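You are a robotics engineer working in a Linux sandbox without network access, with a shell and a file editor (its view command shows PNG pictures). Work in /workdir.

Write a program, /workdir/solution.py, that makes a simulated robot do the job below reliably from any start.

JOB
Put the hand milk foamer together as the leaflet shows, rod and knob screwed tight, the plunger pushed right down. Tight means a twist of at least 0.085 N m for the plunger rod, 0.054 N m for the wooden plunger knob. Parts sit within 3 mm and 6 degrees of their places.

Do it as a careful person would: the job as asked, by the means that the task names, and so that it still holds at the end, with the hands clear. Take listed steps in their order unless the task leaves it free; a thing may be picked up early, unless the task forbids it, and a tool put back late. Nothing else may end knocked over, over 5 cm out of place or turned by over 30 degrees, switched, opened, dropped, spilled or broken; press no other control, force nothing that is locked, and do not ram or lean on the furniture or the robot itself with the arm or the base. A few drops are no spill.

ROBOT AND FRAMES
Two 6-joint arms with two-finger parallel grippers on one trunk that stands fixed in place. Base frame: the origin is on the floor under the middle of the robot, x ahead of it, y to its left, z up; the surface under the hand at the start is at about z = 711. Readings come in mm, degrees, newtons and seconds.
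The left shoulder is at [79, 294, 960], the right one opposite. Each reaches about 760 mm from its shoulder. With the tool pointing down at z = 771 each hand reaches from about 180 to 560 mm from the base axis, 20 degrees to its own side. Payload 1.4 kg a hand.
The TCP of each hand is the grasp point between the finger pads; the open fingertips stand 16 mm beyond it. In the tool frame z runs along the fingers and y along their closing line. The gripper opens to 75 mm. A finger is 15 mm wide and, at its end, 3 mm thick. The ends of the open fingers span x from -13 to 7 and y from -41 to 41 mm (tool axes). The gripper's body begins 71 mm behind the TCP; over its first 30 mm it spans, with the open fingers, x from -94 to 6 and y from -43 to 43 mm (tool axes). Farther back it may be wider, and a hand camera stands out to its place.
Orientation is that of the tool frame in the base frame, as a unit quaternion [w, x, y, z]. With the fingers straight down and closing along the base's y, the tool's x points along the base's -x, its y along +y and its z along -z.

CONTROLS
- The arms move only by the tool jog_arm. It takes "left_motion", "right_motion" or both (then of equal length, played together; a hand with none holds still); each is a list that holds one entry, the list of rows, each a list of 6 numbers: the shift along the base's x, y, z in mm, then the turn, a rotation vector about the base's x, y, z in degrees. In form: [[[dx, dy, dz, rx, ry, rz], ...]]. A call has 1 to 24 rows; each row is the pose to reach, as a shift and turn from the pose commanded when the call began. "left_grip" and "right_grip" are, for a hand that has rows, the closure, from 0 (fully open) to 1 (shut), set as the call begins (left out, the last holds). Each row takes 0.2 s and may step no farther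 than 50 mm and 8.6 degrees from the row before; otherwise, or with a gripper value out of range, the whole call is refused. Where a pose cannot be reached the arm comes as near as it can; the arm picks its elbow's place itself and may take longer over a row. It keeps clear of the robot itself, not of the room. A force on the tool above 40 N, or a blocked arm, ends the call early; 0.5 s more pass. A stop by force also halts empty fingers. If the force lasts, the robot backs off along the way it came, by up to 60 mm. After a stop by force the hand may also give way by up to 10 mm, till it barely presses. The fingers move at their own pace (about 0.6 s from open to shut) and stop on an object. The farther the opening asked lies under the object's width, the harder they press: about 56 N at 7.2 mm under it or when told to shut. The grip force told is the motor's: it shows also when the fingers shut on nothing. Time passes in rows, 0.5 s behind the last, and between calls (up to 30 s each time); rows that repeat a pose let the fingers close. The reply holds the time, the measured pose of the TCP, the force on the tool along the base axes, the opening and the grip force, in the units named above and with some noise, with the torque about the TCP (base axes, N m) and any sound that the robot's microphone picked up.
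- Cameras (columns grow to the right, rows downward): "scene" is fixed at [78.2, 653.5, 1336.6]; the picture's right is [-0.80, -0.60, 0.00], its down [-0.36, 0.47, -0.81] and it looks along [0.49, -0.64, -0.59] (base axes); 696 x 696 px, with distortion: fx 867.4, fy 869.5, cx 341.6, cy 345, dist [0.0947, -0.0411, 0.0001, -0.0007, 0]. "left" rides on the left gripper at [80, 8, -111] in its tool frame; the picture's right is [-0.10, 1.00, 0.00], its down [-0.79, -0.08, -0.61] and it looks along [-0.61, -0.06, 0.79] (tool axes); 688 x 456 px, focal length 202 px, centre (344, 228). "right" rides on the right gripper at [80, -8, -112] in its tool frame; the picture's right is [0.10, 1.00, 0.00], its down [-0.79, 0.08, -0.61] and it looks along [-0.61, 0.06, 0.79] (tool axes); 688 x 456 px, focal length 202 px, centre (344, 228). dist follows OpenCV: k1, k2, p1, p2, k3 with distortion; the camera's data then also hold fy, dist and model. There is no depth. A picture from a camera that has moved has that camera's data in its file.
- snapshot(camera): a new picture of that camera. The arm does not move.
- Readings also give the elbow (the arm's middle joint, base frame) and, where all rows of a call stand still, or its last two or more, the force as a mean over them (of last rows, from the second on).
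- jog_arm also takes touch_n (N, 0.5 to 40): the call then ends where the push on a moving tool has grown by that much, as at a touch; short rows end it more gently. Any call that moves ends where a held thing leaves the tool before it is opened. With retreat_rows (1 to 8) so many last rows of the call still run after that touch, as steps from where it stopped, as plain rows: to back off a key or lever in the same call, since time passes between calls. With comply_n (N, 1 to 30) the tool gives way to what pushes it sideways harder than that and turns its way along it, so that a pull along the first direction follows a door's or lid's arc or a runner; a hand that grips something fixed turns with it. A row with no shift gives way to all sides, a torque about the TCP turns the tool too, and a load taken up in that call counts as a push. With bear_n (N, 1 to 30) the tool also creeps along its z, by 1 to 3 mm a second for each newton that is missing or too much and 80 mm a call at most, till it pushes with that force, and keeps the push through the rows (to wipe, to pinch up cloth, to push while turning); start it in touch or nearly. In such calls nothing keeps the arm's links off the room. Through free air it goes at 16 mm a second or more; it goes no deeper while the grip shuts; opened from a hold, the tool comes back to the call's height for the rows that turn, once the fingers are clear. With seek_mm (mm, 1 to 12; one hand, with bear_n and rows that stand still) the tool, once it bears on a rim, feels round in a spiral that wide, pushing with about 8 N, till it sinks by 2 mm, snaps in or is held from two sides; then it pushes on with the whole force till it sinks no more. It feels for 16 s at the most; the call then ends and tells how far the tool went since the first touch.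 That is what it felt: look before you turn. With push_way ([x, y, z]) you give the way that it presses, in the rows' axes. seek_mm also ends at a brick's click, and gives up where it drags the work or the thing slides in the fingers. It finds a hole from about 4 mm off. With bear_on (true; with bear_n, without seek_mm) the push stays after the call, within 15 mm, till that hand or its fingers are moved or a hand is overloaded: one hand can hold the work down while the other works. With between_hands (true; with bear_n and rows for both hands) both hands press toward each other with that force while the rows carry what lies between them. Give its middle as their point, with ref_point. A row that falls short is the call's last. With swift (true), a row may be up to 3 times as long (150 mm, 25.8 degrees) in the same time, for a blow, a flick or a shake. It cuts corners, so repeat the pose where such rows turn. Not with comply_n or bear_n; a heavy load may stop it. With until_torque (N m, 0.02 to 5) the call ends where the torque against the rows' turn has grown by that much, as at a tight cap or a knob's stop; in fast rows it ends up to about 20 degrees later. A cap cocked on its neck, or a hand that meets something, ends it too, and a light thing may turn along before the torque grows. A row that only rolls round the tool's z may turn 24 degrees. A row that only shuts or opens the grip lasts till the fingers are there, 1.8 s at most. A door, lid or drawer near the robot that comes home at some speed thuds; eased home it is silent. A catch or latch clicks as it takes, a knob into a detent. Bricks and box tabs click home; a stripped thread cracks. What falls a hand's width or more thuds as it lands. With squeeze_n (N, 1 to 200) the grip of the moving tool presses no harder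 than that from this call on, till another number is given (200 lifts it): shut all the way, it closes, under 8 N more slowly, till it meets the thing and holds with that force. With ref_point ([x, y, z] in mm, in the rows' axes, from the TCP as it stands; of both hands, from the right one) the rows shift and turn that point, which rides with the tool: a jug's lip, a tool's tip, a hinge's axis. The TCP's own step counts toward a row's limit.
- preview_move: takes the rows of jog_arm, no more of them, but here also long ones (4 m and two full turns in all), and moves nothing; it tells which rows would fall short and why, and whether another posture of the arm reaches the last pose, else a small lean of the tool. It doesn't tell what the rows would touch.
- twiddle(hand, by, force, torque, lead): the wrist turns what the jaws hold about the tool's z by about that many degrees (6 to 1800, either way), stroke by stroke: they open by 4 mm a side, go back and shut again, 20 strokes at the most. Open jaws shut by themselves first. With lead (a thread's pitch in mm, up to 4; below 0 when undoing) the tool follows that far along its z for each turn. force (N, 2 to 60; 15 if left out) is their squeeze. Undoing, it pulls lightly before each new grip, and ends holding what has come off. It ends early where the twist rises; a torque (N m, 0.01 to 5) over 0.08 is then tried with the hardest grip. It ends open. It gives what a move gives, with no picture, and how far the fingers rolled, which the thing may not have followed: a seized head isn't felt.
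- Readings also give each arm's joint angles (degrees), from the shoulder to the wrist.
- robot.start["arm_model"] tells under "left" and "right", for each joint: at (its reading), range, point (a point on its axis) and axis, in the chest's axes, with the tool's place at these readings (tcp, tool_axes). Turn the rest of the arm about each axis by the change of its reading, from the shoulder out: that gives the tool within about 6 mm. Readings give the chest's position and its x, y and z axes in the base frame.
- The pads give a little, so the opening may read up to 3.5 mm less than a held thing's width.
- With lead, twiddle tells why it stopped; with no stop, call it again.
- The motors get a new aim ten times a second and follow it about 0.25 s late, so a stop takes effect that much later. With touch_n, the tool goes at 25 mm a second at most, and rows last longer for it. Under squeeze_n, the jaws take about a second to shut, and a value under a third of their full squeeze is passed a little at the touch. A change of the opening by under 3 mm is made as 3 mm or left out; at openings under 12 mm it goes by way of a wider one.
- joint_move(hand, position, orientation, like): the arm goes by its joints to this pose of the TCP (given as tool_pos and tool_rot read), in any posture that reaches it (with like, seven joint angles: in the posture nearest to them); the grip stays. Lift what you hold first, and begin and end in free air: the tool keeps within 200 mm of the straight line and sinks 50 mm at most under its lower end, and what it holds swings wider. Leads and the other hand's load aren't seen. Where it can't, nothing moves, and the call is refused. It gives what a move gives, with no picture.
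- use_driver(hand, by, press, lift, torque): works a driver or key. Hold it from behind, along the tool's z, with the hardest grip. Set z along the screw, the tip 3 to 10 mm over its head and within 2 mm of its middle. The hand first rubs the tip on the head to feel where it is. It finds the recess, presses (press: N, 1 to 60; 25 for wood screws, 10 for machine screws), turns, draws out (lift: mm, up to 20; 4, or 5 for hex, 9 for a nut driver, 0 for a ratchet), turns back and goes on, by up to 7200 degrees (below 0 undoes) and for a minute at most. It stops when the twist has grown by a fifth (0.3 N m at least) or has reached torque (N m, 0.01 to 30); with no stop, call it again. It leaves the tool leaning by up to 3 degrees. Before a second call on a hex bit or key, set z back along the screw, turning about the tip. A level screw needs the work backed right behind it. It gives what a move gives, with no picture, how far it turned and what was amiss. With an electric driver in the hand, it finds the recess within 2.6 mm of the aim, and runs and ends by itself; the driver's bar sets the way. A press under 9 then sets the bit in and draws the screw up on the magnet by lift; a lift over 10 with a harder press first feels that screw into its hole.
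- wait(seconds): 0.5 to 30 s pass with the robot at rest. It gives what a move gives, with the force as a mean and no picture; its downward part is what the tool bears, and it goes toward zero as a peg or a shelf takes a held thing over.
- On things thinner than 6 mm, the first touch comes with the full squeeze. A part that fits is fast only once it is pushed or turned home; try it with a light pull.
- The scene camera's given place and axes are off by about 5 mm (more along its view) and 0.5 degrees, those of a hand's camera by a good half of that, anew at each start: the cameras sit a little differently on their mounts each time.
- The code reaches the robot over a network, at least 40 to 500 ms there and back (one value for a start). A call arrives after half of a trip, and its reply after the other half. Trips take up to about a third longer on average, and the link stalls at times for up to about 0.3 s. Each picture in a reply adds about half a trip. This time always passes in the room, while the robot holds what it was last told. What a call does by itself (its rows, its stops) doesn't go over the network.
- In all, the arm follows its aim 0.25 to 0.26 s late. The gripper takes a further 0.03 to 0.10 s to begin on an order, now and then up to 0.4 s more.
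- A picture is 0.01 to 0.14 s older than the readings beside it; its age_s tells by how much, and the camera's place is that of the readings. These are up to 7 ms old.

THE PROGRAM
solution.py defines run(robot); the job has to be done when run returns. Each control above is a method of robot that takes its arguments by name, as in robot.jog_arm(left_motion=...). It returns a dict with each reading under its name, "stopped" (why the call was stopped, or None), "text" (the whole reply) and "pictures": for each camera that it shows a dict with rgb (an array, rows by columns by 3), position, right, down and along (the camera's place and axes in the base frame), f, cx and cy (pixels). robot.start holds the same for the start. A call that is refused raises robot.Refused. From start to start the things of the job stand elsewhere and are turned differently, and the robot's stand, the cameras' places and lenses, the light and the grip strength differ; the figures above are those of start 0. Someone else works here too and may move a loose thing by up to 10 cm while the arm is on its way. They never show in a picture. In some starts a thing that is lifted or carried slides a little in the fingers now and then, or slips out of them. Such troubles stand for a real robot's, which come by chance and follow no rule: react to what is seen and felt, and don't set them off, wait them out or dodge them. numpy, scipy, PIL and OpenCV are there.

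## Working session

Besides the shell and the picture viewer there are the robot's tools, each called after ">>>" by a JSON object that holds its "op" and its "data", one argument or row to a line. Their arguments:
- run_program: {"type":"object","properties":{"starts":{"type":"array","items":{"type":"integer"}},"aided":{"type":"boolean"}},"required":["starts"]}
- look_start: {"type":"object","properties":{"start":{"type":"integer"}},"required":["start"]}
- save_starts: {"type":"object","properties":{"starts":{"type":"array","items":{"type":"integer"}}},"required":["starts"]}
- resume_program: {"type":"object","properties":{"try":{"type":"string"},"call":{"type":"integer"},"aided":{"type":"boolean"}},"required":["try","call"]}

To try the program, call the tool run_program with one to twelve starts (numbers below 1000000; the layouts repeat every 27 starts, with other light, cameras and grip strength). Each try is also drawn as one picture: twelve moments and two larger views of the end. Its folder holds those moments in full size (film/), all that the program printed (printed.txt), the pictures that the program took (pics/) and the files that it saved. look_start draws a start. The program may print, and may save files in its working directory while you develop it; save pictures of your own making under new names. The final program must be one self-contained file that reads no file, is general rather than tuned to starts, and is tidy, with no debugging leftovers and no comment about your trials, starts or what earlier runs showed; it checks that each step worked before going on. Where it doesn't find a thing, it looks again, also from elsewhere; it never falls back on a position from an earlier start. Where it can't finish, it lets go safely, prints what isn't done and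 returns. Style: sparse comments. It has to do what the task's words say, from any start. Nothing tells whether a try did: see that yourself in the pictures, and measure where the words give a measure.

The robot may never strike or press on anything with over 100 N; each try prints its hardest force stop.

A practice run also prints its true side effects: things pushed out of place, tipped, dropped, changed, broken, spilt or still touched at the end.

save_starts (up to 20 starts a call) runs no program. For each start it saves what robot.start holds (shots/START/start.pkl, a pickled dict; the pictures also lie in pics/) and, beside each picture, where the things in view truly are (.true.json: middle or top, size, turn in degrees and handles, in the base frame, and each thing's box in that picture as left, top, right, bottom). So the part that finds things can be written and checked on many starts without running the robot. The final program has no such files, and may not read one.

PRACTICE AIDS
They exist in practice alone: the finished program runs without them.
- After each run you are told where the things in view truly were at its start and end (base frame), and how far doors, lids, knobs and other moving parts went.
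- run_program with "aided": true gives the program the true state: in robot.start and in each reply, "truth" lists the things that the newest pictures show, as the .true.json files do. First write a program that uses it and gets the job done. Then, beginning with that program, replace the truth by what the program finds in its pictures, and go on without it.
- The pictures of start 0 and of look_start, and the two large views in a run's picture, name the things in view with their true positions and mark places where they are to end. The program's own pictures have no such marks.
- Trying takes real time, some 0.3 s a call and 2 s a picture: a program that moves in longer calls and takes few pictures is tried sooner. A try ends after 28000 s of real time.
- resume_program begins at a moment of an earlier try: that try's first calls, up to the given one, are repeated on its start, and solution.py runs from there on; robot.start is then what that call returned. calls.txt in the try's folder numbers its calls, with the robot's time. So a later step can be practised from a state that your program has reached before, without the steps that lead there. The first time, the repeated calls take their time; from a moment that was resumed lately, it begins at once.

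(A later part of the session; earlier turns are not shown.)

```bash
cd /workdir; ls; ls runs | tail -15; python3 dev/cond.py 37 2>&1 | head -200
```

```text
dev
pics
runs
shots
solution.py
src
src_ctx4
src_ctx6
src_r33
src_r34
src_r36
src_r37
start0
view
036_start152
036_start155
036_start157
036_start158
036_start159
036_start161
037_start123
037_start161
037_start162
037_start163
037_start167
037_start169
037_start171
037_start173
037_start183
# 123 sv5 27:hol.r45 >(424,-401,711) 55:bea.l15 >(415,-2,711) 84:bea.r15 p1 z5 m61| 130:bla.l30 p1 z9 m71| 156:spa.l0 p1 z14 m98| 194:red.r30 p1 z24 m87| 220:rod.r30 
  [223] JUMP plate (-8,6,0) 0° s51 now (421,89,711) t0 @(421,91,711)
   C.64/.03[11] 
  [262] JUMP plate (3,4,0) 0° s41 now (418,97,711) t0 @(416,97,710)t7
   C.35/.03[22] 
  [280] JUMP plate (-5,-1,0) 0° s22 now (413,99,711) t0 @(405,91,722)t11
  [285] JUMP rod (-18,-17,-15) 12° s47 now (406,90,747) t11 @(415,99,749)t14
  [292] JUMP plate (-9,-8,0) 0° s43 now (411,91,711) t0 @(410,92,710)t6
   C.46/.44[25] 
  [320] JUMP plate (-5,-4,0) 0° s40 now (408,91,711) t0 @(407,91,712)t4
   C.25/.27[27] p4 z35 m73| ~210,l,0 
  [455] JUMP plate (5,0,0) 0° s39 now (418,97,711) t0 @(419,102,711)
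   ~70,l,20 .20r312 .16r311 504:pla.r30 p1 z5 m-| 547:lid.r45 p1 z73 m60| 590:kno.r15 C.00/.83[57] p1 z130 m72| ~210,r,0 .10r121 .11r121 
  ALL DONE
# 161 sv8 
  [18] JUMP holder (6,-2,0) 0° s38 now (630,67,711) t0 @(626,64,711)
   32:hol.l45 >(622,43,711) 
  Setback: the holder is still too far away
   57:hol.l45 >(554,-12,711) 
  Setback: the holder is still too far away
   89:hol.r30 
  [91] JUMP holder (-4,0,-4) 3° s45 now (466,-326,721) t5 @(469,-331,718)t5
   >(469,-331,711) 120:bea.l30 >(466,50,711) 149:bea.r30 p1 z5 m67| 187:pla.r45 >(499,-433,711) 
  [200] JUMP black disc (-5,-1,0) 0° s54 now (481,-27,733) t0 @(480,-30,733)
   209:bla.r30 
  Setback: the black disc does not go on the plate
  [489] JUMP black disc (1,1,-5) 3° s48 now (498,-430,739) t2 @(497,-433,737)t3
   p21 z9 m74| 
  [497] JUMP spacer (-2,4,0) 0° s62 now (537,43,711) t0 @(536,38,711)
   504:spa.r45 p1 z14 m92| 533:red.r15 
  [628] JUMP plate (-5,1,0) 0° s39 now (498,-426,711) t0 @(497,-429,711)
   p7 z24 m75| 640:rod.r45 C.20/.64[28] p1 z35 m88| ~170,r,15 
  [678] JUMP plate (3,-2,0) 0° s33 now (501,-426,711) t0 @(498,-431,711)
  [687] JUMP plate (2,4,0) 0° s37 now (500,-426,711) t0 @(497,-430,711)
  [786] JUMP plate (0,6,0) 0° s36 now (501,-419,711) t0 @(498,-423,711)
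   ~None .09r319 .08r318 833:pla.r30 p1 z5 m-| 864:lid.l0 >(471,83,711) 888:lid.r30 p1 z73 m70| 931:kno.r15 C.37/.01[21] C.00/.79[57] p2 z130 m69| ~180,r,15 .11r95 .20r95 
  ALL DONE
# 162 sv4 27:hol.l30 >(466,183,711) 55:bea.l15 p1 z5 m57| 81:bla.l0 p1 z9 m99| 121:spa.l0 p1 z14 m95| 148:red.l15 
  [151] JUMP red disc (-2,-1,2) 9° s55 now (417,274,769) t9 @(420,277,763)t8
   BR151:8/8 
  [163] JUMP plate (-5,-2,0) 0° s41 now (420,274,711) t0 @(422,277,711)
   p1 z24 m98| 173:rod.l45 C.16/.64[29] p1 z35 m91| ~210,l,0 
  [315] JUMP plate (-3,-2,0) 0° s35 now (420,279,711) t0 @(421,283,711)
   ~110,l,20 .16r235 .15r225 347:pla.l15 p1 z5 m-| 390:lid.l15 p1 z73 m89| 
  [431] JUMP knob (3,-3,0) 0° s55 now (469,-157,711) t0 @(467,-151,711)
   441:kno.l30 C.48/.00[21] C.00/.58[59] p2 z130 m100| ~210,l,0 .09r77 .08r77 
  ALL DONE
# 163 sv5 
  [18] JUMP holder (-5,-1,0) 0° s43 now (625,10,711) t0 @(628,7,711)
   29:hol.r45 >(477,-396,711) 59:bea.l45 >(577,-1,711) 
  [81] JUMP beaker (5,9,0) 0° s14 now (581,12,711) t0 @(642,-26,711)
  [82] JUMP beaker (4,1,0) 0° s15 now (585,13,711) t0 @(642,-26,711)
  [82] LOCATE beaker True 1 (653,-19,711) s15 m15 @(642,-26,711)
  Setback: the beaker is not where it was
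   96:bea.r45 p1 z5 m86| 
  [135] STOP stopped in row 6 (right hand): the held thing left the tool; the commanded pose is now the measured
  Setback: the plate slipped out of the fingers
  [153] LOCATE plate True 6 (497,39,711) s40 m73 @(498,33,711)
   165:pla.r30 >(468,-267,711) 185:bla.r30 p6 z9 m99| 283:spa.r45 p2 z14 m94| 329:red.r0 p1 z24 m98| 358:rod.r45 
  [379] JUMP plate (4,-1,0) 0° s47 now (473,-264,711) t0 @(473,-267,711)
  [381] JUMP plate (5,0,0) 0° s49 now (478,-263,711) t0 @(477,-267,711)
   C.59/.12[11] 
  [397] JUMP plate (5,1,0) 0° s45 now (483,-262,711) t0 @(481,-267,711)t2
   C.24/.55[27] p2 z35 m78| ~210,r,0 
  [520] JUMP plate (-3,-3,0) 0° s38 now (479,-266,711) t0 @(478,-270,711)
   ~50,r,20 .21r309 
  [550] JUMP plate (1,-4,0) 0° s43 now (478,-271,711) t0 @(477,-276,711)
   .21r307 .18r307 572:pla.r30 p1 z5 m-| 617:lid.l15 
  [618] STOP stopped in row 14 (left hand): the held thing left the tool; the commanded pose is now the measured
  Setback: the left hand was stopped on its way
  Setback: the lid slipped out of the fingers
  [635] LOCATE lid True 6 (464,18,711) s63 m77 @(464,13,711)
   652:lid.r15 p1 z73 m98| 693:kno.r15 C.00/.76[59] p1 z130 m98| ~190,r,15 .07r29 .12r30 .08r30 
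  ALL DONE
# 167 sv10 
  Setback: the holder is not where it was
  Setback: the right arm cannot reach
  [28] JUMP holder (-3,-3,0) 0° s46 now (605,79,711) t0 @(608,86,711)
   37:hol.l45 >(420,-146,711) 64:bea.l30 p1 z5 m81| 103:bla.l0 p1 z9 m99| 138:spa.l0 p2 z14 m95| 178:red.l30 p1 z24 m98| 214:rod.l45 C.19/.56[29] p1 z35 m89| ~210,l,0 
  [311] JUMP plate (4,0,0) 0° s49 now (459,130,711) t0 @(459,133,711)
  [341] JUMP plate (0,-5,0) 0° s49 now (463,128,711) t0 @(463,133,711)
  [351] JUMP plate (4,0,0) 0° s49 now (466,128,711) t0 @(466,132,711)
  [369] JUMP plate (4,8,0) 0° s51 now (471,138,711) t0 @(471,141,711)
   ~50,l,20 
  [381] JUMP plate (-1,-4,0) 0° s44 now (469,133,711) t0 @(469,136,711)
   .10r182 .16r178 
  [401] JUMP plate (-1,-4,0) 0° s47 now (467,124,711) t0 @(467,128,711)
   .14r178 
  [404] JUMP plate (4,-1,0) 0° s43 now (471,123,711) t0 @(472,127,711)
   413:pla.l45 p1 z5 m-| 461:lid.l45 p1 z73 m69| 502:kno.r0 C.00/.42[59] p1 z130 m96| ~210,r,0 
  [565] JUMP holder (3,-3,0) 0° s44 now (412,-146,711) t0 @(415,-141,711)
   .10r206 .10r206 
  ALL DONE
# 169 sv4 
  [19] JUMP holder (3,-2,0) 0° s52 now (601,136,711) t0 @(600,138,711)
   28:hol.l45 >(471,-223,711) 60:bea.l45 >(570,-4,711) 89:bea.r45 p1 z5 m73| 128:bla.l0 p1 z9 m100| 166:spa.l30 p1 z14 m84| 197:red.l15 p1 z24 m94| 226:rod.l45 C.18/.61[27] p1 z35 m86| ~210,l,0 
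  [289] JUMP plate (3,-2,0) 0° s39 now (484,189,711) t0 @(485,191,711)
  [369] JUMP plate (-3,3,0) 0° s34 now (487,193,711) t0 @(488,195,711)
   ~50,l,20 .14r174 .21r165 .15r164 425:pla.r45 p1 z5 m-| 469:lid.l30 >(582,6,711) 497:lid.r30 p1 z73 m71| 541:kno.r15 C.00/.74[60] p1 z130 m77| ~210,r,0 
  [613] JUMP holder (5,-5,0) 0° s46 now (464,-225,711) t0 @(464,-224,711)
  [623] JUMP holder (4,-4,0) 0° s45 now (464,-225,711) t0 @(464,-224,711)
   .10r49 .11r48 
  ALL DONE
# 171 sv6 31:hol.r45 >(425,-268,711) 63:bea.l30 >(416,8,711) 94:bea.r15 p1 z5 m72| 123:pla.r30 >(409,-424,711) 143:bla.r0 p2 z9 m89| 184:spa.r30 p1 z14 m85| 221:red.r0 p2 z24 m98| 259:rod.r45 C.27/.64[28] p1 z35 m92| ~210,r,0 ~40,r,20 .09r278 .18r274 .17r273 
  Setback: the plate has crept to the edge of the table
   461:pla.r15 m21 >(427,-426,711) 
  Setback: there was no room to turn the rod
   ~210,r,0 ~30,r,20 .10r261 .10r260 
  [512] JUMP plate (-2,-3,0) 0° s46 now (423,-436,711) t0 @(422,-432,711)
   .15r259 .16r258 .13r258 544:pla.r30 p1 z5 m-| 588:lid.l0 >(419,35,711) 613:lid.r15 p1 z73 m97| 652:kno.r45 C.00/.57[56] p1 z130 m90| ~210,r,0 .12r253 .15r253 
  ALL DONE
# 173 sv4 25:hol.l0 >(479,261,711) 50:bea.l45 p1 z5 m76| 92:pla.l30 >(464,366,711) 114:bla.l0 p4 z9 m97| 182:spa.l0 p1 z14 m98| 215:red.l30 p2 z24 m94| 257:rod.l45 
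  [280] JUMP plate (6,0,0) 0° s50 now (471,365,711) t0 @(470,367,711)t2
   C.25/.50[30] p1 z35 m90| ~210,l,0 
  [353] JUMP plate (4,2,0) 0° s36 now (489,372,711) t0 @(489,374,711)
  [393] JUMP plate (4,3,0) 0° s35 now (499,378,711) t0 @(497,381,711)
  Setback: the plate has crept to the edge of the table
   405:pla.l15 >(476,142,711) 
  Setback: there was no room to turn the rod
   ~210,l,0 ~None .03r129 .04r129 .03r129 .07r113 .08r114 502:pla.l30 p1 z5 m-| 
  [529] JUMP lid (16,1,0) 0° s49 now (551,366,711) t0 @(553,366,711)
  Setback: the lid stands aside
   542:lid.l15 p1 z73 m93| 588:kno.l45 C.00/.50[57] p1 z130 m92| ~210,l,0 .13r136 .10r136 
  ALL DONE
# 183 sv6 25:hol.r30 >(385,-428,711) 53:bea.r45 p1 z5 m80| 94:bla.r0 p12 z9 m100| 260:spa.l0 p1 z14 m93| 294:red.r0 
  [323] JUMP plate (-5,0,0) 0° s41 now (382,17,711) t0 @(383,18,711)
   p1 z24 m95| 334:rod.r30 C.57/.07[11] C.19/.65[31] p2 z35 m92| ~210,l,0 
  [472] JUMP plate (-3,-4,0) 0° s52 now (379,21,711) t0 @(379,22,711)
  [502] JUMP plate (4,7,0) 0° s37 now (388,33,711) t0 @(388,35,711)
   ~50,l,20 .14r117 .20r116 .12r115 556:pla.r30 p1 z5 m-| 601:lid.r30 p1 z73 m76| 640:kno.r15 C.00/.85[57] p1 z130 m96| ~210,r,0 
  [765] JUMP holder (1,-5,0) 0° s50 now (383,-428,711) t0 @(384,-426,711)
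   .07r270 .09r271 .12r270 
  ALL DONE
```

```bash
cd /workdir; ls runs/037_start171; cat runs/037_start171/printed.txt | tail -30; ls runs/037_start171/film; tail -30 runs/037_start171/trace.txt
```

```text
calls.txt
cp0.pkl
cp111.pkl
cp133.pkl
cp15.pkl
cp170.pkl
cp211.pkl
cp249.pkl
cp286.pkl
cp49.pkl
cp532.pkl
cp578.pkl
cp640.pkl
cp675.pkl
cp811.pkl
film
film.png
log.pkl
pics
printed.txt
solution.py
trace.txt
ALL DONE
real 2095 sim 1395.0 calls 812
00_0s.png
01_69s.png
02_108s.png
03_157s.png
04_231s.png
05_326s.png
06_506s.png
07_699s.png
08_910s.png
09_1067s.png
10_1248s.png
11_1395s.png
[633]  w1.5 lid b(-0.4,-0.4,89.3) t(-1,0,89) m76,56 s26 @(421,-269,750)
[635]  w1.5 lid b(-0.5,-0.4,84.0) t(-1,0,83) m79,58 s27 @(421,-269,750)
[637]  w1.5 lid b(-0.0,-0.6,110.0) t(-1,-1,110) m78,51 s36 @(422,-268,716)
[640] fitted lid (0.1,0.0,73.3) t(0,0,73) m97 @(421,-269,823)
== cp 640 11 the knob on the rod t=1107.9
[652] took knob kno r45 w 25.8 tilt1 m89 s27 @(447,-348,734)
[655] brought (421,-270,900) tilt0 m65 s52 @(421,-267,899)t1
[663]  w0.5 kno b(-0.1,-0.6,136.4) t(1,0,135) m54,68 s41 @(421,-269,750)
[665]  w1.2 kno b(-0.6,-0.3,131.0) t(0,0,130) m73,50 s39 @(423,-269,750)
[667]  w1.2 kno b(-0.0,-0.1,130.8) t(0,0,130) m68,67 s38 @(424,-269,750)
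[669]  COMPARE stay 0.00 risen 0.57 @(421,-269,756)
[672]  w2.5 kno b(-0.1,0.1,130.9) t(0,0,130) m68,72 s37 @(424,-268,750)
[675] fitted knob (0.0,-0.0,130.5) t(0,0,130) m90 @(424,-268,880)
== cp 675 12 screwing the knob tight t=1167.1
[675] sweep knob (210, 'right', '0')
[688]  stroke knob 7 209 tw0.01 z129.4 m96 s50 rel44 @(424,-268,879)
[698]  stroke knob 7 209 tw0.02 z129.1 m91 s49 rel196 @(424,-268,879)
[708]  stroke knob 7 209 tw0.01 z128.7 m91 s50 rel347 @(424,-268,878)
[718]  stroke knob 7 210 tw0.02 z128.0 m96 s51 rel138 @(423,-268,878)
[728]  stroke knob 7 210 tw0.01 z127.7 m96 s48 rel290 @(423,-268,877)
[738]  stroke knob 7 210 tw0.02 z127.1 m95 s51 rel80 @(423,-268,877)
[748]  stroke knob 7 209 tw0.06 z126.3 m67 s50 rel232 @(422,-268,876)
[758]  stroke knob 7 210 tw0.04 z126.2 m97 s43 rel24 @(422,-268,876)
[768]  stroke knob 7 209 tw0.03 z125.6 m94 s45 rel176 @(423,-268,876)
[778]  stroke knob 7 210 tw0.02 z125.3 m92 s45 rel328 @(423,-268,875)
[788]  stroke knob 7 209 tw0.05 z125.3 m94 s45 rel268 @(422,-267,875)
[798]  stroke knob 18.0 69 tw0.12 z124.8 m97 s45 rel253 @(421,-268,875)
[808]  stroke knob 18.0 68 tw0.15 z124.9 m91 s42 rel253 @(422,-269,875)
== cp 811 end t=1389.3
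ALL DONE 
```

```bash
cd /workdir; wc -l src/*
```

```text
  351 src/a_geometry.py
  248 src/b_vision.py
  256 src/c_arm.py
  317 src/d_world.py
  203 src/e_finder.py
  305 src/f_handling.py
  250 src/g_job.py
 1930 total
```

View /workdir/runs/037_start171/film.png

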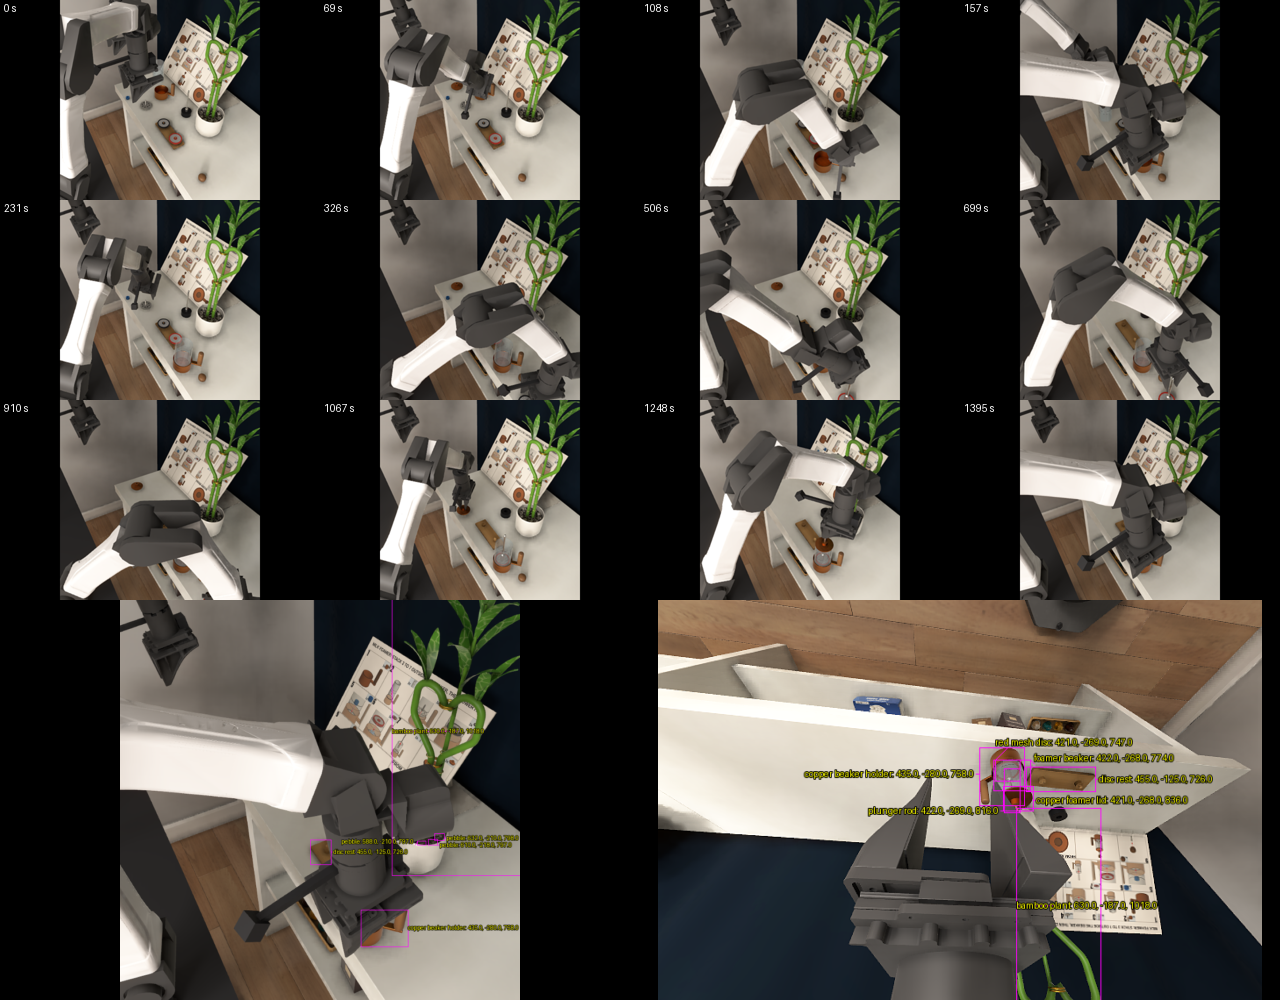

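```bash
cd /workdir; cat src/a_geometry.py
```

```text
"""Puts the hand milk foamer together, guided by the two hand cameras. Units: mm, degrees, newtons."""
import collections
import itertools

import cv2
import numpy as np

RAD = np.pi / 180
TABLE = 711.0
UP = np.array([0.0, 0.0, 1.0])


class Trouble(Exception):
    """A step did not work out."""


class Moved(Trouble):
    """A thing has turned up in another place."""


# ---------------------------------------------------------------- geometry

def norm(v, **kw):
    return np.linalg.norm(v, **kw)


def unit(v):
    return v / np.maximum(norm(v, axis=-1, keepdims=True), 1e-12)


def skew(v):
    return np.array([[0, -v[2], v[1]], [v[2], 0, -v[0]], [-v[1], v[0], 0]])


def rot(v):
    return cv2.Rodrigues(np.asarray(v, float) * RAD)[0]


def rotvec(R):
    v = np.array([R[2, 1] - R[1, 2], R[0, 2] - R[2, 0], R[1, 0] - R[0, 1]]) / 2
    s, c = norm(v), (np.trace(R) - 1) / 2
    if s < 1e-4 and c < 0:
        return cv2.Rodrigues(R)[0].ravel() / RAD
    return unit(v) * np.arctan2(s, c) / RAD


def swing(a, b):
    """The least rotation that takes the direction a to b."""
    v = np.cross(a, b)
    return rot(unit(v) * np.arctan2(norm(v), a @ b) / RAD)


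def frame(p=(0, 0, 0), R=None):
    T = np.eye(4)
    T[:3, 3] = p
    if R is not None:
        T[:3, :3] = R
    return T


def inverse(T):
    return frame(-T[:3, 3] @ T[:3, :3], T[:3, :3].T)


def carry(T, points):
    return np.asarray(points, float) @ T[:3, :3].T + T[:3, 3]


def carry_rows(T, rows):
    """Carries rows of point, direction and number."""
    return np.c_[carry(T, rows[:, :3]), rows[:, 3:6] @ T[:3, :3].T, rows[:, 6:]]


def box_points(xs, ys, zs):
    return np.stack(np.meshgrid(xs, ys, zs, indexing='ij'), -1).reshape(-1, 3).astype(float)


def shifted(T, d):
    return frame(T[:3, 3] + d, T[:3, :3])


def turned(T, R, about):
    return frame(about + R @ (T[:3, 3] - about), R @ T[:3, :3])


def tilt(T):
    return np.arccos(np.clip(T[2, 2], -1, 1)) / RAD


def attitude(yaw, pitch=0.0):
    """Fingers down, leaning by pitch toward the compass direction yaw; the camera is on the other side."""
    return rot([0, 0, yaw]) @ rot([0, -pitch, 0]) @ np.diag([-1.0, 1.0, -1.0])


def twist_map(R, origin, at):
    """From a small shift and turn about origin, in the axes R, to the shift at a point and the turn."""
    A = np.zeros((6, 6))
    A[:3, :3] = A[3:, 3:] = R
    A[:3, 3:] = RAD * skew(origin - at) @ R
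    return A


# ---------------------------------------------------------------- shapes

# Ranges of the logarithms of red over green, blue over green and green, with the picture's white as 1.
PAINTS = {
    'copper': ((0.24, -3, -3.2), (2, -0.22, 0.2)),
    'wood': ((0.1, -0.55, -2.6), (0.45, -0.1, -0.3)),
    'red': ((0.33, -0.36, -2.3), (2, 0.15, -0.4)),
    'blue': ((-2, 0.15, -1.9), (-0.15, 1.2, 0.2)),
    'green': ((-1.2, -3, -2.6), (-0.1, -0.3, 0.2)),
    'black': ((-0.25, -0.25, -5), (0.25, 0.25, -1.05)),
    'grey': ((-0.1, -0.12, -1.6), (0.1, 0.1, -0.3)),
    'glass': ((-0.3, 0.01, -1.2), (-0.01, 0.3, 0.4)),
    'white': ((-0.1, -0.1, -0.6), (0.1, 0.1, 0.8)),
}


class Lathe:
    """A round shape. Its profile (r, z) runs anticlockwise; a third entry marks a circle that shows as a crease.
    paint names the sides of the profile that have a colour."""

    def __init__(self, *profile, rings=(), clear=False, **paint):
        self.corner = np.array([p[:2] for p in profile], float)
        self.crease = np.array([len(p) > 2 for p in profile])
        self.side = np.roll(self.corner, -1, 0) - self.corner
        self.normal = unit(self.side[:, ::-1] * [1, -1])
        self.radius, self.height = self.corner.max(0)
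        self.rings, self.clear = rings, clear
        self.drums = [(max(r, r + dr), z, z + dz) for (r, z), (dr, dz) in zip(self.corner, self.side) if dz > 0.1]
        self.dots = np.array([dot for name, sides in paint.items() for i in sides
                              for dot in self.spread(i, list(PAINTS).index(name))]).reshape(-1, 7)

    def spread(self, i, number):
        """Rows of point, normal and the given number, all over one side."""
        count, (out, up) = 1 + int(norm(self.side[i]) / 14), self.normal[i]
        for r, z in self.corner[i] + np.outer((np.arange(count) + 0.5) / count, self.side[i]):
            for az in np.linspace(0, 2 * np.pi, int(np.clip(r, 8, 16)), endpoint=False):
                yield r * np.cos(az), r * np.sin(az), z, out * np.cos(az), out * np.sin(az), up, number

    def patches(self, eye):
        dots = self.dots[np.sum(self.dots[:, 3:6] * unit(eye - self.dots[:, :3]), 1) > 0.3]
        return dots[~self.hides(dots[:, :3], eye)]

    def distance(self, X):
        r = np.hypot(X[:, 0], X[:, 1])
        best = np.inf
        for radius, low, high in self.drums:
            a, b = r - radius, np.maximum(low - X[:, 2], X[:, 2] - high)
            best = np.minimum(best, np.hypot(np.maximum(a, 0), np.maximum(b, 0)) + np.minimum(np.maximum(a, b), 0))
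        return best

    def skin(self):
        az = np.arange(14) * 2 * np.pi / 14
        return [np.array([[r * np.cos(a), r * np.sin(a), z] for a in az
                          for z in np.linspace(low, high, 2 + int((high - low) / 15))]) for r, low, high in self.drums]

    def hides(self, X, eye):
        real = (self.corner[:, 0] > 0) | (self.side[:, 0] != 0)
        a, e, d = self.corner[real], self.side[real], eye - X
        least = 0.6 / norm(d, axis=1, keepdims=True)
        A, B, C = (np.sum(p[:, :2] * q[:, :2], 1, keepdims=True) for p, q in ((d, d), (d, X), (X, X)))
        flat = np.abs(e[:, 1]) < 1e-6
        with np.errstate(all='ignore'):
            t = (a[:, 1] - X[:, 2:]) / d[:, 2:]
            r = np.sqrt(A * t * t + 2 * B * t + C) - a[:, 0]
            hit = flat & (t > least) & (t < 1) & (r * (r - e[:, 0]) < 0)
            slope = e[:, 0] / e[:, 1]
            r0, r1 = a[:, 0] + slope * (X[:, 2:] - a[:, 1]), slope * d[:, 2:]
            qa, qb, qc = A - r1 * r1, B - r0 * r1, C - r0 * r0
            for sign in (1, -1):
                t = (sign * np.sqrt(qb * qb - qa * qc) - qb) / qa
                z = X[:, 2:] + t * d[:, 2:] - a[:, 1]
                hit |= ~flat & (t > least) & (t < 1) & (z * (z - e[:, 1]) < 0)
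        return hit.any(1)

    def outline(self, eye, step):
        """Rows of point, tangent and contour number for the edges seen from eye; thin dark lines count below 0."""
        far, toward = np.hypot(eye[0], eye[1]), np.arctan2(eye[1], eye[0])

        def circle(r, z, number):
            az = np.linspace(0, 2 * np.pi, max(10, int(2 * np.pi * r / step)), endpoint=False)
            c, s, o = np.cos(az), np.sin(az), 0 * az
            return np.c_[r * c, r * s, o + z, -s, c, o, o + number], far * np.cos(az - toward) - r

        rows = []
        for i, ((r, z), e, n) in enumerate(zip(self.corner, self.side, self.normal)):
            if r > 0:
                points, ahead = circle(r, z, i)
                before, after = (m[0] * ahead + m[1] * (eye[2] - z) > 0 for m in (self.normal[i - 1], n))
                convex = self.side[i - 1, 0] * e[1] > self.side[i - 1, 1] * e[0]
                rows.append(points[(before != after) & convex | before & after & self.crease[i]])
            count = int(norm(e) / step)
            if n[0] > 1e-3 and count and abs(r * n[0] - n[1] * (eye[2] - z)) < n[0] * far:
                half = np.arccos((r * n[0] - n[1] * (eye[2] - z)) / (n[0] * far))
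                p = [r, z] + (np.arange(count)[:, None] + 0.5) / count * e
                for az in (toward + half, toward - half):
                    lift = np.array([[np.cos(az), np.sin(az), 0], [0, 0, 1]])
                    rows.append(np.c_[p @ lift, np.tile(unit(e) @ lift, (count, 1)), np.full(count, i + 0.5)])
        rows = np.vstack(rows)
        rows = rows[~self.hides(rows[:, :3], eye)]
        return np.vstack([rows] + [circle(r, z, -1 - i)[0] for i, (r, z) in enumerate(self.rings)])


class Block:
    """A box that is only kept clear of."""

    def __init__(self, low, high):
        self.low, self.high = np.array(low, float), np.array(high, float)

    def distance(self, X):
        d = np.maximum(self.low - X, X - self.high)
        return norm(np.maximum(d, 0), axis=1) + np.minimum(d.max(1), 0)


DISC = (3.25, 0), (26, 0), (26, 5), (22, 5), (21.99, 4, 1), (7.01, 4, 1), (7, 5), (3.25, 5, 1)
SHAPES = {
    'holder': Lathe((0, 0), (33.75, 0), (33.75, 40), (31.7, 40, 1), (31.7, 5), (0, 5), copper=(1, 3)),
    'handle': Lathe((0, 22), (8.3, 22), (8.3, 95), (0, 95), wood=(1,)),
    'lid': Lathe((3.3, 0), (26, 0), (26, 7.7), (30.3, 7.7), (30.3, 10.7), (11, 14.8), (11, 26), (3.3, 26, 1),
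                 copper=(4, 5, 6)),
    'stand': Lathe((0, 0), (22.7, 0), (22.7, 22), (8, 22), (8, 6), (0, 6), black=(1, 2)),
    'rod': Lathe((0, 0), (7, 0), (7, 27.5), (3.1, 30.7), (3.1, 123.3), (2.45, 123.31), (2.45, 133), (0, 133)),
    'red disc': Lathe(*DISC, red=(1, 2), grey=(4,)),
    'black disc': Lathe(*DISC, black=(1, 2), grey=(4,)),
    'spacer': Lathe((3.3, 0), (8.9, 0), (8.9, 10), (3.3, 10, 1), blue=(1, 2)),
    'knob': Lathe((0, 0), (7.65, 0), (13.35, 9.1), (13.35, 17.8), (9.8, 22.7), (0, 25), wood=(2, 3, 4)),
    'plate': Lathe((0, 0), (26, 0), (26, 8.7, 1), (3, 8.7), (3, 37), (0, 37), grey=(1, 2)),
    'beaker': Lathe((0, 0), (30, 0), (30, 115, 1), (0, 115), rings=((30, 50.2), (30, 65.3)), clear=True, glass=(1,)),
}
HANDLE_OUT = 60.0


# ---------------------------------------------------------------- what is known, and how well

class Belief:
    """One Kalman filter over the errors of both arms and the poses of all things."""

    def __init__(self):
        self.x, self.P = np.zeros(0), np.zeros((0, 0))

    def add(self, sd):
        slot = slice(len(self.x), len(self.x) + len(sd))
        self.x, self.P = np.pad(self.x, (0, len(sd))), np.pad(self.P, (0, len(sd)))
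        self.P[slot, slot] = np.diag(np.square(sd))
        return slot

    def fade(self, slot, keep, sd):
        keep = np.broadcast_to(keep, len(sd))
        self.x[slot] *= keep
        self.P[slot] *= keep[:, None]
        self.P[:, slot] *= keep
        self.P[slot, slot] += np.diag(np.square(sd))

    def update(self, J, H, g, narrow=True):
        """Takes in the cost (e H e) / 2 - g e of e = J dx."""
        PJ = self.P @ J.T
        gain = PJ @ np.linalg.inv(np.eye(len(J)) + H @ J @ PJ)
        self.x += gain @ g
        if narrow:
            self.P -= gain @ H @ PJ.T
            self.P = (self.P + self.P.T) / 2


class Body:
    """A thing whose pose is kept relative to its parent: the room (None), a hand or another thing."""

    def __init__(self, belief, name, shape=None):
        self.belief, self.name, self.shape = belief, name, shape
        self.slot = belief.add(np.zeros(6))
        self.parent, self.rest, self.known = None, np.eye(4), False
        self.play, self.match, self.score, self.repeats = np.zeros(6), None, None, 0

    def local(self):
        x = self.belief.x[self.slot]
        return frame(self.rest[:3, 3] + x[:3], rot(x[3:]) @ self.rest[:3, :3])

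    def pose(self):
        return self.parent.pose() @ self.local() if self.parent else self.local()

    def point(self, height=0.0):
        return carry(self.pose(), height * UP)

    def own_map(self, at):
        return twist_map(self.parent.pose()[:3, :3] if self.parent else np.eye(3), self.point(), at)

    def jacobian(self, at):
        J = self.parent.jacobian(at) if self.parent else np.zeros((6, len(self.belief.x)))
        J[:, self.slot] += self.own_map(at)
        return J

    def rides_on(self, other):
        return self is other or self.parent is other or isinstance(self.parent, Body) and self.parent.rides_on(other)

    def root(self):
        return self.parent.root() if isinstance(self.parent, Body) else self

    def put(self, parent, T, sd):
        self.parent, self.rest, self.known, self.play = parent, T, True, np.array(sd, float)
        self.belief.fade(self.slot, 0.0, sd)

    def hand_to(self, parent):
        T, at = self.pose(), self.point()
        J = self.jacobian(at) - (parent.jacobian(at) if parent else 0)
        self.parent, self.rest = parent, inverse(parent.pose()) @ T if parent else T
        self.belief.x[self.slot] = 0
        J = np.linalg.solve(self.own_map(at), J)
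        self.belief.P[self.slot] = J @ self.belief.P
        self.belief.P[:, self.slot] = self.belief.P @ J.T

    def loosen(self, sd, pivot=(0, 0, 0)):
        """Adds doubt, in the parent's axes, about a point of the thing."""
        A = twist_map(np.eye(3), carry(self.local(), pivot), self.local()[:3, 3])
        self.belief.P[self.slot, self.slot] += A @ np.diag(np.square(sd)) @ A.T
        self.repeats = 0

    def jolt(self, amount):
        """It has been touched: it may have shifted on the table, and within the play of each seat under it."""
        if isinstance(self.parent, Body):
            self.belief.fade(self.slot, 0.8, 0.6 * self.play)
            self.parent.jolt(amount)
        else:
            self.loosen([amount, amount, 0, 0, 0, amount])

    def seen_from(self, other):
        return carry(inverse(other.pose()), self.point())

    def tie(self, other, play):
        """Takes in that it lies on the axis of another thing."""
        at = self.point()
        miss = other.point(self.seen_from(other)[2]) - at
        self.belief.update((self.jacobian(at) - other.jacobian(at))[:2], np.eye(2) / play ** 2, miss[:2] / play ** 2)

    def move(self, M):
        """Corrects the pose by the motion M of the room."""
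        T = M @ self.pose()
        self.rest = inverse(self.parent.pose()) @ T if self.parent else T
        self.belief.x[self.slot] = 0

    def settle(self, z, sd):
        """It now stands upright at the height z, near where it was."""
        self.hand_to(None)
        self.rest = frame([*self.rest[:2, 3], z], swing(self.rest[:3, 2], UP) @ self.rest[:3, :3])
        self.belief.fade(self.slot, np.array([1, 1, 0, 0, 0, 1.0]), [sd, sd, 0.1, 0.1, 0.1, sd])

    def doubt(self, other, height=0.0):
        """The covariance of the shift and turn relative to another thing or hand."""
        J = self.jacobian(self.point(height)) - other.jacobian(self.point(height))
        return J @ self.belief.P @ J.T
```

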